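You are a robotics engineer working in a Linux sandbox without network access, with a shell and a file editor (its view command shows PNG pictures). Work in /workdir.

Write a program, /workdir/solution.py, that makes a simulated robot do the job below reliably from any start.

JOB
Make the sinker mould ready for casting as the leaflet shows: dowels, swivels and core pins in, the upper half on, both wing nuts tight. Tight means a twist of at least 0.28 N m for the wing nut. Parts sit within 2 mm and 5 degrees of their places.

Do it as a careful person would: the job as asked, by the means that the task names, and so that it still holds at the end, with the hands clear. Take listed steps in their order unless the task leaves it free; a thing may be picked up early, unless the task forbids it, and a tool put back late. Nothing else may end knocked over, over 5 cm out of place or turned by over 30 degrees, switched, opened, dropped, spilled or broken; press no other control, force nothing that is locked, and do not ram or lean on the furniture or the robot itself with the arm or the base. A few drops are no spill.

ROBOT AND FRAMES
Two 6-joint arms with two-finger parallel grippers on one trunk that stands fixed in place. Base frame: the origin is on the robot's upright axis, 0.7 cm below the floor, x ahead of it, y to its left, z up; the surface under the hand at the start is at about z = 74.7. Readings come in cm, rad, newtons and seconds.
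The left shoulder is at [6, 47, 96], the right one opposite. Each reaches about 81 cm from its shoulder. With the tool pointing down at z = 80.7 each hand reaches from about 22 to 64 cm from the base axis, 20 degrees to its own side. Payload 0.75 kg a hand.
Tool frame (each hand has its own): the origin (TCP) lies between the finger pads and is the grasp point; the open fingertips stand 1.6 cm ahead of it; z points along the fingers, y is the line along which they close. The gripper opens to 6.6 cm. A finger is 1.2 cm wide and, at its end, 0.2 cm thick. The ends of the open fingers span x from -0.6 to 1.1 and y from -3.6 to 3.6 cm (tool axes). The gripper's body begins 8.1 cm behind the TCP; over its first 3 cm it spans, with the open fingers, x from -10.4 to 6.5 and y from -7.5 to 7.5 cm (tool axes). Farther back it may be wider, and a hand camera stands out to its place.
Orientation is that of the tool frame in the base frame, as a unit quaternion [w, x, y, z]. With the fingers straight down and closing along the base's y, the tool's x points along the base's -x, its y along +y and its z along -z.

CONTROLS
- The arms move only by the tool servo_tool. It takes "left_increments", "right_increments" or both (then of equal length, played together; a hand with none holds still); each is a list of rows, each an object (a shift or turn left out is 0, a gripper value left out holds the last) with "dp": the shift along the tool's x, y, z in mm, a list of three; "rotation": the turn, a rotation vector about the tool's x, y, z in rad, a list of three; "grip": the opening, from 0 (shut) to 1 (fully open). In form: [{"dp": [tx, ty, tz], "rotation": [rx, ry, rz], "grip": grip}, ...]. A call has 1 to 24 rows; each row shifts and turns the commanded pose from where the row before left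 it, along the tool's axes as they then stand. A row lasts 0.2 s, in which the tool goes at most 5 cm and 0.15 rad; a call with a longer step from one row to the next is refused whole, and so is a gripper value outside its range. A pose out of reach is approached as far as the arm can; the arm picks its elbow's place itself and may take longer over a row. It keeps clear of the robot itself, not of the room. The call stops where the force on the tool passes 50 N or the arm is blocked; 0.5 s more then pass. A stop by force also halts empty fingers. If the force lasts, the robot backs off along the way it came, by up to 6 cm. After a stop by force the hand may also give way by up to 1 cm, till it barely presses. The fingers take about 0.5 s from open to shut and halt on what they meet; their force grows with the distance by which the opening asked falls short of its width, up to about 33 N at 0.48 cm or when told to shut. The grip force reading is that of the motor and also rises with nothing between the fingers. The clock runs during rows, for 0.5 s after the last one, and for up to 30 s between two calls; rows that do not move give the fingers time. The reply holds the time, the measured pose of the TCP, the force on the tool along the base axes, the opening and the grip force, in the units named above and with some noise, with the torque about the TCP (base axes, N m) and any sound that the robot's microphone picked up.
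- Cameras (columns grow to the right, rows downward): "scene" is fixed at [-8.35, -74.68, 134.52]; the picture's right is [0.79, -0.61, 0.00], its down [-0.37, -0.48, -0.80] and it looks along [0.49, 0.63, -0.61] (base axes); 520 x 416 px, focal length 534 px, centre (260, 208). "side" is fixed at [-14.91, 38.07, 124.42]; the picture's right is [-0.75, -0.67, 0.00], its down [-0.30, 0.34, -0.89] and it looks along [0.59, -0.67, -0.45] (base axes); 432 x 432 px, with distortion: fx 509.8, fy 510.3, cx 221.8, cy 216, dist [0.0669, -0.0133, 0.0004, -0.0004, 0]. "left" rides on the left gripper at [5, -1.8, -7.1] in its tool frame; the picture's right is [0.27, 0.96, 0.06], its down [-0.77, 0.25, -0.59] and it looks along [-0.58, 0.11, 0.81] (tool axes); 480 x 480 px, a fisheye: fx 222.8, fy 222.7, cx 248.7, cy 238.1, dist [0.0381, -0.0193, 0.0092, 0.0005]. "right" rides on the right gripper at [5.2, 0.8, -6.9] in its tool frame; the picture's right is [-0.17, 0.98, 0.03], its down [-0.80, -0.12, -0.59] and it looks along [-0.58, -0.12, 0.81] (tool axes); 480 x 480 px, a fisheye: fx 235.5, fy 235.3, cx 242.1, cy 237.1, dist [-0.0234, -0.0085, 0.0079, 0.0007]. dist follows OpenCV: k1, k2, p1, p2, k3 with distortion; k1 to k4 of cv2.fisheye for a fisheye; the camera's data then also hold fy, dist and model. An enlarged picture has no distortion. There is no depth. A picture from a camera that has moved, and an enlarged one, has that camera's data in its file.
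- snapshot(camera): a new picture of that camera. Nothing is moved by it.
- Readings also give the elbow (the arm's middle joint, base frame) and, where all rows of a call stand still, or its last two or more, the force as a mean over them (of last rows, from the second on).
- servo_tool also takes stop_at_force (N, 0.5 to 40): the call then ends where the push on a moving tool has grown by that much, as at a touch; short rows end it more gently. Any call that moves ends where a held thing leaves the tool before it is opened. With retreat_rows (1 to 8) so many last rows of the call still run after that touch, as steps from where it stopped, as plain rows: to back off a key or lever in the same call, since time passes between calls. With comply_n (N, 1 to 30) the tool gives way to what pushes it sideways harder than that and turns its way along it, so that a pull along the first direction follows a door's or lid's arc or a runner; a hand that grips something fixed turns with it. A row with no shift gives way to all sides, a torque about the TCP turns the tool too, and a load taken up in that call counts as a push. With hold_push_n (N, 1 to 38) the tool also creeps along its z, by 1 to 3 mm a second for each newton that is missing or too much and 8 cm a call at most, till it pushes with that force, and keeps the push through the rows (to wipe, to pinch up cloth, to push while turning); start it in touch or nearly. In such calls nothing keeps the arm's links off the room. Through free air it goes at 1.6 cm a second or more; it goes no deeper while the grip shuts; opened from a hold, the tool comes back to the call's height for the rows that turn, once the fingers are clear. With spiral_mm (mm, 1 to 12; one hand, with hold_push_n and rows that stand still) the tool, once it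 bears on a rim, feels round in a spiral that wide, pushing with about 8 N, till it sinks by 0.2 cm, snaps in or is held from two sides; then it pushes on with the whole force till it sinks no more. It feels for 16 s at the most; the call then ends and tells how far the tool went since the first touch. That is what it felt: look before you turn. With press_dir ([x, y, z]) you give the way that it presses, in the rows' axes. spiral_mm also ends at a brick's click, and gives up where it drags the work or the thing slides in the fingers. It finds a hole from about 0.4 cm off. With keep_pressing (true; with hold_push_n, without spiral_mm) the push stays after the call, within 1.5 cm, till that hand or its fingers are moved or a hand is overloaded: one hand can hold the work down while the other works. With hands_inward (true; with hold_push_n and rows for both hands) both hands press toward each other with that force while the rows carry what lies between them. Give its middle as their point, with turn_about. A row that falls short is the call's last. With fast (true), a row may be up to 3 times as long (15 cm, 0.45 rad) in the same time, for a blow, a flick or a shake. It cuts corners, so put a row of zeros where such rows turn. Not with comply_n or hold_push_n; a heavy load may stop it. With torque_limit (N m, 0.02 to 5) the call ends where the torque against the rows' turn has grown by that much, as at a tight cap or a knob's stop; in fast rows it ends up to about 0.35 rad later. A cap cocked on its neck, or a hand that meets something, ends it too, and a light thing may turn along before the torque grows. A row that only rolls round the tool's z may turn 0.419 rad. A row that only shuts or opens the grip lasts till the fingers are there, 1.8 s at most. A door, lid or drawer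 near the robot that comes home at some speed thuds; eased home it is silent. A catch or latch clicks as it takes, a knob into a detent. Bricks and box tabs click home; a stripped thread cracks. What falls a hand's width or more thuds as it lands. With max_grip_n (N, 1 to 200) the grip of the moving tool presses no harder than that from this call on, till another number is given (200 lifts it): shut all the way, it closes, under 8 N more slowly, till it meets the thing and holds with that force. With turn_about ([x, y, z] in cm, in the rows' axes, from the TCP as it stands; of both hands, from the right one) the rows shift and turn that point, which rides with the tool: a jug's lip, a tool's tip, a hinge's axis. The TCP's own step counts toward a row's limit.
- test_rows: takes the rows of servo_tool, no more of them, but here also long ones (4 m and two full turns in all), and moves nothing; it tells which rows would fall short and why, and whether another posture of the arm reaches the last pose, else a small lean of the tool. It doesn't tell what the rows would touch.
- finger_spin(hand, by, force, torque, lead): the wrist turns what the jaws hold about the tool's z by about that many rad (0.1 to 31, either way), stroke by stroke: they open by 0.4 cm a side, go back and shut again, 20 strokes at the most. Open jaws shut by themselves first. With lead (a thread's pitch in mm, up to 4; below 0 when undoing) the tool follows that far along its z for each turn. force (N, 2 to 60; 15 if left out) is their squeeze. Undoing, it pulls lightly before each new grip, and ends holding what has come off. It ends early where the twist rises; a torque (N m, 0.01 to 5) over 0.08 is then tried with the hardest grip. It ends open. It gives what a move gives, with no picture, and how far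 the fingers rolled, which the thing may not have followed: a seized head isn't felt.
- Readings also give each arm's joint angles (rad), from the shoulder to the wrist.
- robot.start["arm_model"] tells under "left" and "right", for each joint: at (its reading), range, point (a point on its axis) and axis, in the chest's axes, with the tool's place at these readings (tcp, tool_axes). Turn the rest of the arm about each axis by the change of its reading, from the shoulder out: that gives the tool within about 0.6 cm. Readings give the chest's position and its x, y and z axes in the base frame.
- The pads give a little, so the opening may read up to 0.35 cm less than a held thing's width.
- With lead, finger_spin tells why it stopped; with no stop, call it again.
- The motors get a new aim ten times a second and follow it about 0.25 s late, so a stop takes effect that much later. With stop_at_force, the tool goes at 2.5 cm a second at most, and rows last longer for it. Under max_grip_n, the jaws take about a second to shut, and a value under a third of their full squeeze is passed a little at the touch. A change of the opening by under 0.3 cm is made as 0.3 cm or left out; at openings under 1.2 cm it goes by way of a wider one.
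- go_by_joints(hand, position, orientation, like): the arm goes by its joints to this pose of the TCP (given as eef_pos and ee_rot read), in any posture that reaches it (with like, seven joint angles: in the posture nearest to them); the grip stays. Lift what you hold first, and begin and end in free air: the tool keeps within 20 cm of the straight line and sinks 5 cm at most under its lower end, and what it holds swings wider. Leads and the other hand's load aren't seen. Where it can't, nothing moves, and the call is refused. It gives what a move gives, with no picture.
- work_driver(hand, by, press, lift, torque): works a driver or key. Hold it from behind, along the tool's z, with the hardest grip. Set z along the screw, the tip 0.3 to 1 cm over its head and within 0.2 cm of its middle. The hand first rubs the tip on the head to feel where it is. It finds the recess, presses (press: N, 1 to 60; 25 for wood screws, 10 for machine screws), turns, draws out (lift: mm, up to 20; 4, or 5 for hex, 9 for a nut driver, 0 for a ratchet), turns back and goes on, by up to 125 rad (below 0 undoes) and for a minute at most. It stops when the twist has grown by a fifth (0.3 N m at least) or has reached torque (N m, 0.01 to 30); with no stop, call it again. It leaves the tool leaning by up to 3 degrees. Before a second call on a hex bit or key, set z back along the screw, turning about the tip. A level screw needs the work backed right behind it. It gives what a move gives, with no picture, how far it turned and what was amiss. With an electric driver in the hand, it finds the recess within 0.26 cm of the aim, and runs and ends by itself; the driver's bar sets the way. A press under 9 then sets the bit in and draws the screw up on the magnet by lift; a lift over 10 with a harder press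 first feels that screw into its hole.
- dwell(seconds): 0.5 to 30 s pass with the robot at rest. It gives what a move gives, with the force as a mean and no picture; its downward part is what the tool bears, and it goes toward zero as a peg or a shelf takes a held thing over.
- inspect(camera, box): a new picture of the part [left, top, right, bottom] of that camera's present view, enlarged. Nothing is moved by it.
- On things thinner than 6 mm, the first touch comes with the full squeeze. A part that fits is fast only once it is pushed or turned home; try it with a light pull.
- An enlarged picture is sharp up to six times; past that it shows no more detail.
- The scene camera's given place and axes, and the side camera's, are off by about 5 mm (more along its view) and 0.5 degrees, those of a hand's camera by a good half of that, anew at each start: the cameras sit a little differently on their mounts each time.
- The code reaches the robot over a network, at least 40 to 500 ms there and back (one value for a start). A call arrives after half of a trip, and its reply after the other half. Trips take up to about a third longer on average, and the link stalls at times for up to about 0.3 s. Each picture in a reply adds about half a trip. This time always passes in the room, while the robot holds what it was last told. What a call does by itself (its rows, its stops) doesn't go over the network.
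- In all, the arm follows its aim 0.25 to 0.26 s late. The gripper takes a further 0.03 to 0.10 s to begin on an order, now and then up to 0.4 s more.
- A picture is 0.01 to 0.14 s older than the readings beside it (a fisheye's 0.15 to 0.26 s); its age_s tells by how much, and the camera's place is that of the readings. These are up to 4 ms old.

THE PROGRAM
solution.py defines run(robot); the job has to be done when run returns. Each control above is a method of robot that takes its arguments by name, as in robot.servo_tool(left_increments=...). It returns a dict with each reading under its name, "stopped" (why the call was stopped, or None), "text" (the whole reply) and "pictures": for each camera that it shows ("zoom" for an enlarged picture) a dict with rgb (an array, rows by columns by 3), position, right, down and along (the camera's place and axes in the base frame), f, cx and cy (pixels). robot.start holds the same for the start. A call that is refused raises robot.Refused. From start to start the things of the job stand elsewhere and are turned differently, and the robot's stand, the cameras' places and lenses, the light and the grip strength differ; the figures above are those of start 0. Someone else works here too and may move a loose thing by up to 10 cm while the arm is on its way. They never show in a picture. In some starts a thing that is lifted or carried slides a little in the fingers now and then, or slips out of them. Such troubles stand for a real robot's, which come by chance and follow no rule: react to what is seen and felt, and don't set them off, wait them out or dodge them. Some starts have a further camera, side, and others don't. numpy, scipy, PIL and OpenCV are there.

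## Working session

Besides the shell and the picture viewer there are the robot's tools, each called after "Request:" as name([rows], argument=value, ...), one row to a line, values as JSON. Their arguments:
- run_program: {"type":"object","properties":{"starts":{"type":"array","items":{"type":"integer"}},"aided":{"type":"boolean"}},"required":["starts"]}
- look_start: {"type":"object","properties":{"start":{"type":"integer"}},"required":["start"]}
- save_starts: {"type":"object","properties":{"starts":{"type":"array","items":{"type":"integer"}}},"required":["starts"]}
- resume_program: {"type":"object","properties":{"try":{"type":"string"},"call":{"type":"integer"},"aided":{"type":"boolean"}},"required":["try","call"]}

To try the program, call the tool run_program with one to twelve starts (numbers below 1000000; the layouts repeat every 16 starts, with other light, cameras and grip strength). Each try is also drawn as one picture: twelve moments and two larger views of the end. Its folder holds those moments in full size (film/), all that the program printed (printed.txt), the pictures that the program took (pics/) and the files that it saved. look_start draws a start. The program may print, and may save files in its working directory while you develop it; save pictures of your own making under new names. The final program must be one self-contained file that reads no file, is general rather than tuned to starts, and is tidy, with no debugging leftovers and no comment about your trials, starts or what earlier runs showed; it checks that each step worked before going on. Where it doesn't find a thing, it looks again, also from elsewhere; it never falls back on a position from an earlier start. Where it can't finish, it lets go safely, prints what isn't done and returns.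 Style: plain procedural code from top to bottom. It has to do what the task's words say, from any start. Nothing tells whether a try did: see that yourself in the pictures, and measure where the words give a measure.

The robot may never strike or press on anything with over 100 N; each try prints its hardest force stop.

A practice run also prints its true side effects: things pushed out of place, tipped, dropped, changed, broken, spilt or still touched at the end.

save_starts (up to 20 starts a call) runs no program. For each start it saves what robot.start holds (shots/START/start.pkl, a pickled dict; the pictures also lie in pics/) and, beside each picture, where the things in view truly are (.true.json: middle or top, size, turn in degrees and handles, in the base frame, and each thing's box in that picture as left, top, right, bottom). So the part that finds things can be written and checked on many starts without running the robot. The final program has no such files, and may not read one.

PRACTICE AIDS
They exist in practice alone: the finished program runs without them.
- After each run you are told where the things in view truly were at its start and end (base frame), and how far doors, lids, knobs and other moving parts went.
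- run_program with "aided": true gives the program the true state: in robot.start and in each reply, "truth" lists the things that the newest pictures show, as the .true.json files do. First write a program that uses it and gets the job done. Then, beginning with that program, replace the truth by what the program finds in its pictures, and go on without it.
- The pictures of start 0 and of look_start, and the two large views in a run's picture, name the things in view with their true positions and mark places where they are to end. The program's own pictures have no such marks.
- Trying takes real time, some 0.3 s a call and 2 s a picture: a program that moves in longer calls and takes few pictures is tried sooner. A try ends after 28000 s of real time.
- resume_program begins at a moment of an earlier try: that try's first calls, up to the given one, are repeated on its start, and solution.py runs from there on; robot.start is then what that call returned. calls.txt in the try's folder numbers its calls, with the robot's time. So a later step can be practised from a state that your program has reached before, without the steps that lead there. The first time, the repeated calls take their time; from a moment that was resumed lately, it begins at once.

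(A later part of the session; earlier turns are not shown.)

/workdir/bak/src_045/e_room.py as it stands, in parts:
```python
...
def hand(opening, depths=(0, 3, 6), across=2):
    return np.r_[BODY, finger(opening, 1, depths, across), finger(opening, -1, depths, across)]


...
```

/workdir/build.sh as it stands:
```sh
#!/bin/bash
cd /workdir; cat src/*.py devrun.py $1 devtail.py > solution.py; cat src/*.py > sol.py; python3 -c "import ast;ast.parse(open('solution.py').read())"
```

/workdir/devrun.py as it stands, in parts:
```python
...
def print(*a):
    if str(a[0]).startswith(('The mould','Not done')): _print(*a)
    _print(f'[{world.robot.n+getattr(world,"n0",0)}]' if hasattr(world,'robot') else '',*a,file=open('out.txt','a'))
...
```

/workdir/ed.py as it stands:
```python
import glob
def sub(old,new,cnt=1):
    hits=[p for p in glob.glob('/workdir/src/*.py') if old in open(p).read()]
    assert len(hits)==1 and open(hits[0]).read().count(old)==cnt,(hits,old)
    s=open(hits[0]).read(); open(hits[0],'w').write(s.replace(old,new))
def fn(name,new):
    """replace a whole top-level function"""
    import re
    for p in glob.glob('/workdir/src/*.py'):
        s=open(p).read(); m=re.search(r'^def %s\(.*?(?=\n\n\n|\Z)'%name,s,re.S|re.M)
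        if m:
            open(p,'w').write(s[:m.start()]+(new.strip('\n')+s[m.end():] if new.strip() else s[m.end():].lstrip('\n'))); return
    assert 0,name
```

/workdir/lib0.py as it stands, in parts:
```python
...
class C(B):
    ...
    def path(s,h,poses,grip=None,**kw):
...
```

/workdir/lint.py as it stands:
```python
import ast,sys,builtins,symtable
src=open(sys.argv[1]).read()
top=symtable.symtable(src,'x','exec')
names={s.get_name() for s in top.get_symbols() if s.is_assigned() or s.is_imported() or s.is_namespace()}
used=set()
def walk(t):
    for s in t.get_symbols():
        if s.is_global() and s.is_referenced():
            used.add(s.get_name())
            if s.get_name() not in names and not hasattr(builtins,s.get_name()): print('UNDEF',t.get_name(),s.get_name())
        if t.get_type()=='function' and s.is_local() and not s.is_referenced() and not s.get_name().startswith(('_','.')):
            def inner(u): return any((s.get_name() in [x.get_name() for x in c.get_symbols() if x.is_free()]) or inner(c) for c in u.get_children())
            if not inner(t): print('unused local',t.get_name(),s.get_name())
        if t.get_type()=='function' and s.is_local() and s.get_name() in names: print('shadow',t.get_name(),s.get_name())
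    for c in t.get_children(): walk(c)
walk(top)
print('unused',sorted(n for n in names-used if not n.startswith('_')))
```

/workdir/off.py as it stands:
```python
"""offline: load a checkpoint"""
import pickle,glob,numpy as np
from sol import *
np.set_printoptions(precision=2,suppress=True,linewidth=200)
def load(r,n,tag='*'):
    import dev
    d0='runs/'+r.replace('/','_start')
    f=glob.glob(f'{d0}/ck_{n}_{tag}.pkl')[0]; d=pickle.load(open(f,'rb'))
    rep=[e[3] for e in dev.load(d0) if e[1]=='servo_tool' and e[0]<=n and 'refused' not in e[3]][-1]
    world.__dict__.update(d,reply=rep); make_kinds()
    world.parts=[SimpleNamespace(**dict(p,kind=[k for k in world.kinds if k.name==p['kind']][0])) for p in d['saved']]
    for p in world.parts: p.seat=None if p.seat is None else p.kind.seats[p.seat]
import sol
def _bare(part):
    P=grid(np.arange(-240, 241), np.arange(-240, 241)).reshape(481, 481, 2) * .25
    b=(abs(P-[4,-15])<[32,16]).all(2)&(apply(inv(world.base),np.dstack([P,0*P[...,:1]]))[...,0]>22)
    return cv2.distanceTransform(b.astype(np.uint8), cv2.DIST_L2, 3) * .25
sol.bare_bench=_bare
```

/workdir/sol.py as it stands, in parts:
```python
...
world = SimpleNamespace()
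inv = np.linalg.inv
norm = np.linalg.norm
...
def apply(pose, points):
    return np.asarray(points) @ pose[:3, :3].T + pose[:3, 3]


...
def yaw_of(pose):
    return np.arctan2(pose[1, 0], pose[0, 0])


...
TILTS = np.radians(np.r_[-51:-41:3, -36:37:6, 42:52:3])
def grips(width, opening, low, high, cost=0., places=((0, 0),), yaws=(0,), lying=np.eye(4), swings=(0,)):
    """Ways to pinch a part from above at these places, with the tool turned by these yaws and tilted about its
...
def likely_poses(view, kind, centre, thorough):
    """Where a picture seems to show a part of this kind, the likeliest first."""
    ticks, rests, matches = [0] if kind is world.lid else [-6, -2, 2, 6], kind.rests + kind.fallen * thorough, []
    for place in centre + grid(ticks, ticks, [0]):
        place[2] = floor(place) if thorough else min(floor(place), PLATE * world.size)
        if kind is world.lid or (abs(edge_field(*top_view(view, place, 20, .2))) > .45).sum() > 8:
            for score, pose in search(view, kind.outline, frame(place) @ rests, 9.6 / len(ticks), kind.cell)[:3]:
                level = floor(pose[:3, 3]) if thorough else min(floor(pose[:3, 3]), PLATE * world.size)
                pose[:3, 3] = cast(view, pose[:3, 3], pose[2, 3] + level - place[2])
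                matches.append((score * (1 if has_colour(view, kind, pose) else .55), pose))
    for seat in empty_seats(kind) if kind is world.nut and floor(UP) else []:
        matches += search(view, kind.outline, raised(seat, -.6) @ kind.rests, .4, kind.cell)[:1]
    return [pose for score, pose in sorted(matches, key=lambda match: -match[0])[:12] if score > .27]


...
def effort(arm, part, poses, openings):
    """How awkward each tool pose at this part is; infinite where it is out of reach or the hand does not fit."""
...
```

```bash
cd /workdir && cat > tmp/mc3.py <<'EOF'
import sys; sys.path.insert(0,'/workdir')
from off import *
runs=pickle.load(open('tmp/runs16.pkl','rb')); res=pickle.load(open('tmp/mc2.pkl','rb'))
last=None
for i,name,pose,c in res:
    if c<8: continue
    if i!=last: load(*runs[i],'dow'); world.failed=[]; world.parts=[p for p in world.parts if p.kind is world.lid]; last=i
    kind=[k for k in world.kinds if k.name==name][0]
    p=SimpleNamespace(kind=kind,pose=pose,seat=None)
    ys=np.arange(0,360,10); ok={}
    G=grips(.8,1.8,-.33 if name in('swivel','core pin') else .3,.1 if name in('swivel','core pin') else 1.3,yaws=ys)
    P=pose@np.array([g[0] for g in G]); 
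    out=''
    for arm in world.arms:
        cc=effort(arm,p,P,np.full(len(P),1.8)).reshape(len(TILTS),len(ys)).min(0)
        out+=' '+arm.hand[0]+str(sorted(((ys[cc<99]+90)%180-90).tolist()))
    print(i,name,pose[:2,3],round(np.degrees(yaw_of(pose))),'r',norm(apply(inv(world.base),pose[:3,3])[:2]).round(1),round(c,1),out)
EOF
python3 tmp/mc3.py
```

```text
3 dowel [2.49 7.61] -26 r 63.6 inf  l[] r[]
3 swivel [-4.64  5.62] -99 r 62.5 inf  l[] r[]
3 swivel [4.16 7.98] -108 r 63.9 inf  l[] r[]
3 swivel [-3.01  7.31] 87 r 63.9 inf  l[] r[]
3 swivel [-3.46  5.56] 113 r 62.2 inf  l[] r[]
3 swivel [6.12 7.4 ] -76 r 63.3 14.8  l[] r[40, 50]
3 swivel [-1.7   4.96] -94 r 61.4 inf  l[] r[]
3 swivel [6.   5.15] -84 r 61.0 17.7  l[] r[]
3 swivel [-7.56  5.69] -66 r 63.2 15.5  l[] r[]
3 swivel [0.63 7.25] 89 r 63.4 inf  l[] r[]
3 swivel [6.16 4.82] 99 r 60.7 inf  l[] r[]
3 swivel [7.35 7.16] -8 r 63.0 inf  l[] r[-30, -30, -20, -20, -10]
3 swivel [-4.41  6.64] -162 r 63.5 inf  l[] r[]
3 swivel [-2.86  5.71] 118 r 62.3 inf  l[] r[]
3 core pin [-2.76  5.22] -54 r 61.8 inf  l[] r[]
3 core pin [-0.72  6.28] -65 r 62.6 inf  l[] r[]
3 core pin [2.29 6.49] -65 r 62.5 inf  l[] r[]
3 core pin [2.9  5.36] -84 r 61.3 15.7  l[] r[]
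3 core pin [9.82 6.82] -31 r 62.8 14.6  l[] r[-30, -30, -20, -10, -10, 0, 0, 10, 10, 20, 20]
3 wing nut [3.09 5.76] 84 r 61.7 16.6  l[] r[]
3 wing nut [3.03 7.48] 75 r 63.4 inf  l[] r[]
3 wing nut [0.39 7.62] -3 r 63.8 inf  l[] r[]
3 wing nut [1.23 5.22] 155 r 61.3 17.0  l[] r[]
4 swivel [1.55 4.86] -103 r 54.1 13.6  l[] r[-90, 0, 10, 20, 20, 30, 30, 40, 50]
6 swivel [-10.05   7.21] 124 r 63.3 inf  l[] r[]
6 swivel [-7.82  6.72] -88 r 62.3 15.7  l[] r[40, 50, 60, 70]
6 swivel [-9.25  7.36] -72 r 63.3 inf  l[] r[]
8 swivel [-0.2   9.99] -88 r 63.4 inf  l[] r[]
8 swivel [-0.07  9.74] -161 r 63.1 inf  l[] r[]
8 core pin [-4.04  5.81] 39 r 59.7 inf  l[0, 10, 20, 30, 30, 40] r[]
10 swivel [-4.9   4.68] -84 r 56.7 15.7  l[-40, -30, -20, -20, -10, -10] r[]
12 swivel [-2.28  5.91] -82 r 61.9 inf  l[] r[30, 40, 50]
12 swivel [-6.32  6.37] -137 r 62.9 inf  l[] r[]
12 swivel [-7.6   6.19] 163 r 63.0 inf  l[] r[]
12 core pin [-5.25  7.42] -23 r 63.8 inf  l[] r[]
12 core pin [-1.68  7.46] 114 r 63.3 inf  l[] r[0, 10, 20, 30, 40]
12 core pin [-3.29  5.93] 83 r 62.0 16.3  l[] r[40, 50, 60, 70]
14 swivel [-0.51  9.93] 151 r 61.2 inf  l[] r[]
14 swivel [-1.26  6.32] 89 r 57.6 inf  l[-70, -20, -10] r[]
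14 swivel [1.61 6.02] 115 r 57.3 inf  l[] r[-20, 0, 40]
14 core pin [-3.92 10.85] -108 r 62.3 15.7  l[-40, -30, -20, -10] r[]
```

```bash
cd /workdir && awk '/Mishap: no hand/{f=1} f' runs/047_start104/out.txt | cut -c1-170 | head -90
```

```text
[400] Mishap: no hand can bring the swivel to its place
[402] candidate swivel 0.63
[406]  seen swivel [2.693 0.692 0.416] [ 0.468  0.011 -0.    -0.    -0.    -0.031] 0.22
[408]  mould [-0.022 -0.007 -0.014 -0.     0.001 -0.001] 0.98
[408]  pinpoint swivel [2.224 0.681 0.416] [0. 0. 0. 0. 0. 0.] 0.0 0 ('T', [50.8, -5.1, 75.9], 85.0, 0)
[408] candidate swivel 0.62
[411]  seen swivel [-3.143  0.671  0.416] [-0.087  0.019  0.    -0.    -0.     0.092] 0.21
[413]  mould [-0.046 -0.044 -0.032  0.    -0.001  0.   ] 0.88
[413]  pinpoint swivel [-3.056  0.652  0.416] [0. 0. 0. 0. 0. 0.] 0.0 0 ('T', [51.7, 6.0, 75.9], -94.0, 0)
[413] candidate swivel 0.61
[416]  seen swivel [1.391 0.593 0.416] [ 0.506  0.036 -0.    -0.    -0.    -0.018] 0.12
[418]  mould [-0.008  0.016 -0.046  0.     0.    -0.001] 0.94
[418]  pinpoint swivel [0.885 0.557 0.416] [0. 0. 0. 0. 0. 0.] 0.0 0 ('T', [50.8, -5.1, 75.9], 85.0, 0)
[418] candidate swivel 0.56
[421]  seen swivel [-1.544  1.116  0.416] [ 0.166 -0.204  0.     0.    -0.    -0.1  ] 0.12
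[423]  mould [-0.04  -0.056 -0.003 -0.    -0.    -0.001] 0.92
[423]  pinpoint swivel [-1.71   1.32   0.416] [0. 0. 0. 0. 0. 0.] 0.0 0 ('T', [51.7, 6.0, 75.9], -94.0, 0)
[423] candidate swivel 0.74
[425]  seen swivel [-4.538  7.9   -2.225] [ 0.23  -0.208 -0.001  0.001  0.003 -0.033] 0.68
[430]  pinpoint swivel [-4.568  7.919 -2.157] [ 0.2   -0.189  0.067  0.012  0.004 -0.031] 0.81 14 ('T', [61.2, 4.2, 73.7], 158.0, 0)
[430] Mishap: no hand can bring the swivel to its place
[432] candidate swivel 0.6
[436]  seen swivel [2.682 0.683 0.416] [ 0.448  0.018 -0.    -0.001 -0.    -0.017] 0.22
[438]  mould [-0.038 -0.008 -0.028 -0.     0.001 -0.   ] 0.99
[438]  pinpoint swivel [2.234 0.665 0.416] [0. 0. 0. 0. 0. 0.] 0.0 0 ('T', [50.8, -5.1, 75.9], 85.0, 0)
[438] candidate swivel 0.63
[441]  seen swivel [-3.138  0.682  0.416] [-0.081  0.051  0.    -0.    -0.     0.117] 0.21
[443]  mould [-0.044 -0.038 -0.037  0.    -0.001  0.   ] 0.88
[443]  pinpoint swivel [-3.057  0.632  0.416] [0. 0. 0. 0. 0. 0.] 0.0 0 ('T', [51.7, 6.0, 75.9], -94.0, 0)
[443] candidate swivel 0.62
[446]  seen swivel [1.453 0.52  0.416] [ 0.579  0.029  0.    -0.     0.     0.081] 0.09
[448]  mould [-0.017 -0.002 -0.03   0.     0.    -0.001] 0.91
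[448]  pinpoint swivel [0.874 0.491 0.416] [0. 0. 0. 0. 0. 0.] 0.0 0 ('T', [50.8, -5.1, 75.9], 85.0, 0)
[448] candidate swivel 0.55
[451]  seen swivel [-0.04   1.564  0.416] [ 0.35  -0.406 -0.     0.     0.    -0.087] 0.05
[453]  mould [-0.039 -0.063  0.003 -0.    -0.    -0.   ] 0.95
[453]  pinpoint swivel [-0.39   1.97   0.416] [0. 0. 0. 0. 0. 0.] 0.0 0 ('T', [51.7, 6.0, 75.9], -94.0, 0)
[491] candidate swivel 0.5
[493]  seen swivel [ 25.604 -27.379  -2.225] [ 0.    0.    0.   -0.    0.   -0.07] 0.0
[495]  pinpoint swivel [ 25.604 -27.379  -2.225] [0. 0. 0. 0. 0. 0.] 0.0 0 ('T', [50.8, -5.1, 75.9], 85.0, 0)
[504] candidate swivel 0.59
[507]  seen swivel [2.98  0.683 0.416] [ 0.649 -0.01  -0.    -0.001  0.    -0.055] 0.22
[509]  mould [-0.016 -0.013 -0.009 -0.     0.001  0.001] 0.99
[509]  pinpoint swivel [2.331 0.692 0.416] [0. 0. 0. 0. 0. 0.] 0.0 0 ('T', [50.8, -5.1, 75.9], 85.0, 0)
[509] candidate swivel 0.6
[512]  seen swivel [0.941 0.493 0.416] [ 0.218  0.097 -0.    -0.     0.001  0.061] 0.13
[514]  mould [-0.029  0.007 -0.021 -0.     0.    -0.   ] 0.91
[514]  pinpoint swivel [0.723 0.396 0.416] [0. 0. 0. 0. 0. 0.] 0.0 0 ('T', [51.7, 6.0, 75.9], -94.0, 0)
[514] candidate swivel 0.61
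[516]  seen swivel [-1.718  1.363  0.416] [ 0.111  0.171 -0.     0.     0.     0.026] 0.21
[518]  mould [-0.016 -0.001 -0.025 -0.    -0.001  0.001] 0.91
[518]  pinpoint swivel [-1.828  1.191  0.416] [0. 0. 0. 0. 0. 0.] 0.0 0 ('T', [51.7, 6.0, 75.9], -94.0, 0)
[518] candidate swivel 0.56
[520]  seen swivel [-3.14   0.787  0.416] [-0.011  0.104 -0.     0.001  0.     0.113] 0.21
[522]  mould [-0.049 -0.012 -0.001 -0.    -0.001  0.002] 0.84
[522]  pinpoint swivel [-3.129  0.683  0.416] [0. 0. 0. 0. 0. 0.] 0.0 0 ('T', [51.7, 6.0, 75.9], -94.0, 0)
[522] candidate swivel 0.73
[524]  seen swivel [-9.204  0.876 -1.689] [ 0.531  0.015 -0.     0.     0.     0.042] 0.17
[526]  mould [-0.062 -0.011 -0.069  0.    -0.002  0.001] 0.8
[526]  pinpoint swivel [-9.735  0.861 -1.689] [0. 0. 0. 0. 0. 0.] 0.0 0 ('T', [51.7, 6.0, 75.9], -94.0, 0)
[530] candidate swivel 0.49
[534]  seen swivel [ 2.834 -0.878  0.416] [ 0.698 -0.265  0.     0.001 -0.    -0.044] 0.2
[536]  mould [ 0.008  0.028 -0.062 -0.     0.001 -0.   ] 0.95
[536]  pinpoint swivel [ 2.136 -0.613  0.416] [0. 0. 0. 0. 0. 0.] 0.0 0 ('T', [50.8, -5.1, 75.9], 85.0, 0)
[574] Not done: no loose swivel is to be seen
[575] real 1012 cpu 69
```

```bash
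cd /workdir && cat src/c_see.py
```

```text
# ---------------------------------------------------------------- pictures

def look(arm, points, margin=0., past_fingers=True):
    """An enlarged picture of the hand camera that holds these points."""
    local = apply(inv(tool_now(arm) @ arm.mount @ arm.mount_error), points)
    lens = arm.lens
    angle = np.minimum(np.arctan2(norm(local[:, :2], axis=1), local[:, 2]), 1.05)
    radius = lens['f'] * angle * np.polyval(np.r_[lens['dist'][3::-1], 1], angle ** 2)
    spots = unit(local[:, :2]) * radius[:, None] + [lens['cx'], lens['cy']]
    middle, half = (spots.max(0) + spots.min(0)) / 2, np.maximum(np.ptp(spots, axis=0) / 2 + margin, 30)
    bounds = np.clip([middle - half, middle + half], 0, lens['rgb'].shape[1::-1])
    picture = world.robot.inspect(camera=arm.hand, box=bounds.round().astype(int).ravel().tolist())['pictures']['zoom']
    view = make_view(picture, correction(arm) @ camera_pose(picture) @ arm.mount_error, norm(local.mean(0)))
    for side in (-1, 1) if past_fingers else ():
        cover(view, apply(tool_now(arm), finger(gap_now(arm), side, [-.04, 4.5])))
        cover(view, apply(tool_now(arm), finger(gap_now(arm), side, [4.5, 6.5])))
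    return view


def make_view(picture, pose, distance):
    """A picture ready for measuring, with no more than 55 pixels to the cm at this distance."""
    scale = min(1., 55 * distance / picture['f'])
    rgb = cv2.resize(picture['rgb'], None, fx=scale, fy=scale, interpolation=cv2.INTER_AREA)
    return SimpleNamespace(tones={0: 16 * np.sqrt(rgb.astype(np.float32) + 4)}, pose=pose, read=camera_pose(picture),
                           rgb=rgb,  #DEV
                           focal=picture['f'] * scale, centre=np.array([picture['cx'], picture['cy']]) * scale - .5,
                           free=np.pad(np.ones(np.subtract(rgb.shape[:2], 6), np.uint8), 3))


def pixels(view, points):
    local = apply(inv(view.pose), points)
    return local[..., :2] / np.maximum(local[..., 2:], .1) * view.focal + view.centre


def cover(view, solid):
    """Leave out of a picture what this convex body hides."""
    hull = cv2.convexHull(np.clip(pixels(view, solid), -2e4, 2e4).round().astype(np.int32))
    cv2.fillConvexPoly(view.free, hull, 0)
    cv2.polylines(view.free, [hull], True, 0, 3 + int(view.focal / 100))


def in_view(view, spots):
    spots = np.clip(spots + .5, 0, np.subtract(view.free.shape[::-1], 1)).astype(int)
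    return view.free[spots[..., 1], spots[..., 0]] > 0


def tones(view, blur):
    if blur not in view.tones:
        view.tones[blur] = cv2.GaussianBlur(view.tones[0], (0, 0), blur)
    return view.tones[blur]


def sample(image, spots):
    spots = spots.astype(np.float32)
    return cv2.remap(image, spots[..., 0], spots[..., 1], cv2.INTER_LINEAR, borderMode=cv2.BORDER_REPLICATE)


def trace(view, outline, pose):
    """A shape's visible edges: their points, pixels, normals in the picture and signs."""
    edge = outline(apply(inv(pose), view.pose[:3, 3]) / world.size)
    points = edge[:, :3] * world.size
    spots = pixels(view, apply(pose, points))
    along = unit(pixels(view, apply(pose, points + .01 * edge[:, 3:6])) - spots)
    return points, spots, along[:, ::-1] * [1, -1], edge[:, 6]


def nearest_edges(view, spots, normals, signs, reach):
    """Distance along each normal to the likeliest edge in the picture, and that edge's contrast."""
    step = max(1, round(reach / 10))
    ticks = np.arange(-int(reach / step) - 2, int(reach / step) + 3) * step
    strip = sample(tones(view, .7 * step), spots[:, None] + normals[:, None] * ticks[:, None])
    change = (strip[:, 2:] - strip[:, :-2]) / 2
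    contrast = np.sqrt((change ** 2).mean(2)) * (signs[:, None] * change.mean(2) >= 0)
    before, here, after = contrast[:, :-2], contrast[:, 1:-1], contrast[:, 2:]
    peak = (here >= before) & (here > after)
    places = ticks[2:-2] + peak * step * .5 * (before - after) / np.minimum(before - 2 * here + after, -1e-6)
    best = np.arange(len(spots)), np.argmax(peak * here / (here + 8) * np.exp(-(places / reach) ** 2), 1)
    return places[best], (here * peak)[best] * in_view(view, spots)


def fit(views, outline, guess, spread, reaches=(12, 8, 5, 3, 3), axes=np.eye(4)):
    """Lay a shape's edges onto those in the pictures.  `spread` says how far off the guess may be, along and about
    the axes.  Gives the pose, and the share of its edges that were found in the worst picture."""
    root = np.kron(np.eye(2), axes[:3, :3].T @ guess[:3, :3]) / np.array(spread)[:, None]
    pose, prior = guess, root.T @ root
    for reach in reaches:
        found = []
        for view in views:
            points, spots, normals, signs = trace(view, outline, pose)
            distance, contrast = nearest_edges(view, spots, normals, signs, reach)
            found.append((view, points, normals, spots + normals * distance[:, None], contrast))
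        for width in np.array([.6, .4, .25]) * reach:
            away = inv(guess) @ pose
            matrix, pull, shares = prior.copy(), -prior @ np.r_[away[:3, 3], rotvec(away)], []
            for view, points, normals, goals, contrast in found:
                seen = inv(view.pose) @ pose
                local = apply(seen, points)
                miss = ((goals - pixels(view, apply(pose, points))) * normals).sum(1)
                depth = np.maximum(local[:, 2:], .1)
                slope = np.c_[normals, -(normals * local[:, :2] / depth).sum(1)] * view.focal / depth @ seen[:3, :3]
                slope = np.c_[slope, np.cross(points, slope)]
                weight = contrast ** 2 / (contrast ** 2 + 16) / (1 + (miss / width) ** 2) ** 2 / (.6 * reach) ** 2
                matrix += slope.T @ (slope * weight[:, None])
                pull += slope.T @ (weight * miss)
                hits = ((abs(miss) < .55 * reach) & (contrast > 2.5))[in_view(view, goals)]
                shares.append(hits.sum() / max(len(hits), 12))
            change = np.linalg.solve(matrix, pull)
            pose = pose @ frame(change[:3], change[3:])
    return pose, min(shares)


def top_view(view, centre, half, cell):
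    """The picture as it falls on the level plane through `centre`: its tones, and where they are valid."""
    ticks = np.arange(-half, half + 1) * cell
    spots = pixels(view, grid(ticks, ticks, [0]).reshape(len(ticks), len(ticks), 3) + centre)
    grain = norm(pixels(view, centre + [cell, 0, 0]) - pixels(view, centre))
    return sample(tones(view, max(.7, round(.4 * grain))), spots), in_view(view, spots)


def edge_field(image, valid):
    """Edge directions as complex numbers of twice the angle, near 1 in size wherever an edge is clear."""
    slope = (cv2.Sobel(image, cv2.CV_32F, 0, 1) + 1j * cv2.Sobel(image, cv2.CV_32F, 1, 0)) / 8
    field = (slope ** 2).mean(2)
    field *= valid / (abs(field) + 16)
    return cv2.GaussianBlur(field.real, (0, 0), .8) + 1j * cv2.GaussianBlur(field.imag, (0, 0), .8)


def cast(view, points, height):
    """Where the lines of sight through these points meet a level plane."""
    eye = view.pose[:3, 3]
    return eye + (points - eye) * (height - eye[2]) / (points[..., 2:] - eye[2])


def search(view, outline, poses, radius, cell):
    """Slide a shape over a level plane, from each of the poses (which share their place).  Best matches first."""
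    centre, shapes = poses[0][:3, 3], []
    for pose in poses:
        edge = outline(apply(inv(pose), view.pose[:3, 3]) / world.size)[::2]
        flat = cast(view, apply(pose, edge[:, :3] * world.size), centre[2])
        along = unit(cast(view, apply(pose, edge[:, :3] * world.size + .01 * edge[:, 3:6]), centre[2]) - flat)
        shapes.append((np.round((flat - centre) / cell).astype(int).clip(-150, 150),
                       -((along[:, 0] - 1j * along[:, 1]) ** 2).astype(np.complex64)))
    span, extent = round(radius / cell), max(abs(cells).max() for cells, _ in shapes) + 2
    field = edge_field(*top_view(view, centre, span + extent, cell))
    windows = np.lib.stride_tricks.sliding_window_view(field, (2 * span + 1, 2 * span + 1))
    matches = []
    for pose, (cells, wanted) in zip(poses, shapes):
        scores = np.tensordot(wanted, windows[cells[:, 0] + extent, cells[:, 1] + extent], 1).real / len(cells)
        shift = (np.array(np.unravel_index(scores.argmax(), scores.shape)) - span) * cell
        nearer = (view.pose[2, 3] - pose[2, 3]) / (view.pose[2, 3] - centre[2])
        matches.append((scores.max(), frame([*shift * nearer, 0]) @ pose))
    return sorted(matches, key=lambda match: -match[0])


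def spot(view, outline, poses, radius, cell, spread, tries=3):
    """Search for a shape and fit the best matches.  Gives the best pose and the share of its edges that were found."""
    best = poses[0], 0.
    for score, pose in search(view, outline, poses, radius, cell)[:tries]:
        if score > .2:
            pose, share = fit([view], outline, fit([view], outline, pose, spread, (10, 8, 6))[0], spread, (5, 3, 2, 2))
            share *= min(1, in_view(view, trace(view, outline, pose)[1]).mean() / .6)
            best = max(best, (pose, share), key=lambda found: found[1])
    return best
```

```bash
cd /workdir && cat > tmp/e.py <<'EOF'
import sys; sys.path.insert(0,'/workdir')
from ed import *
sub("key=lambda match: -match[0])[:12] if score > .27]","key=lambda match: -match[0])[:12 + 18 * thorough] if score > .27]")
EOF
python3 tmp/e.py && ./build.sh x0.py && cp -r src bak/src_048 && awk 'length>120 && !/#DEV/' src/*.py | head; cat x0.py; cat final.sh
```

```text
_begin,_prepare=begin,prepare
def begin(robot):
    if robot.start['time_s']>5: restore(robot)
    else: _begin(robot)
def prepare():
    if world.robot.start['time_s']<=5: _prepare()
#!/bin/bash
cd /workdir; cat src/*.py | grep -v '#DEV' > solution.py; python3 -c "import ast;ast.parse(open('solution.py').read())"; python3 lint.py solution.py; awk 'length>125{print FILENAME": "FNR": "length}' solution.py; wc solution.py
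```

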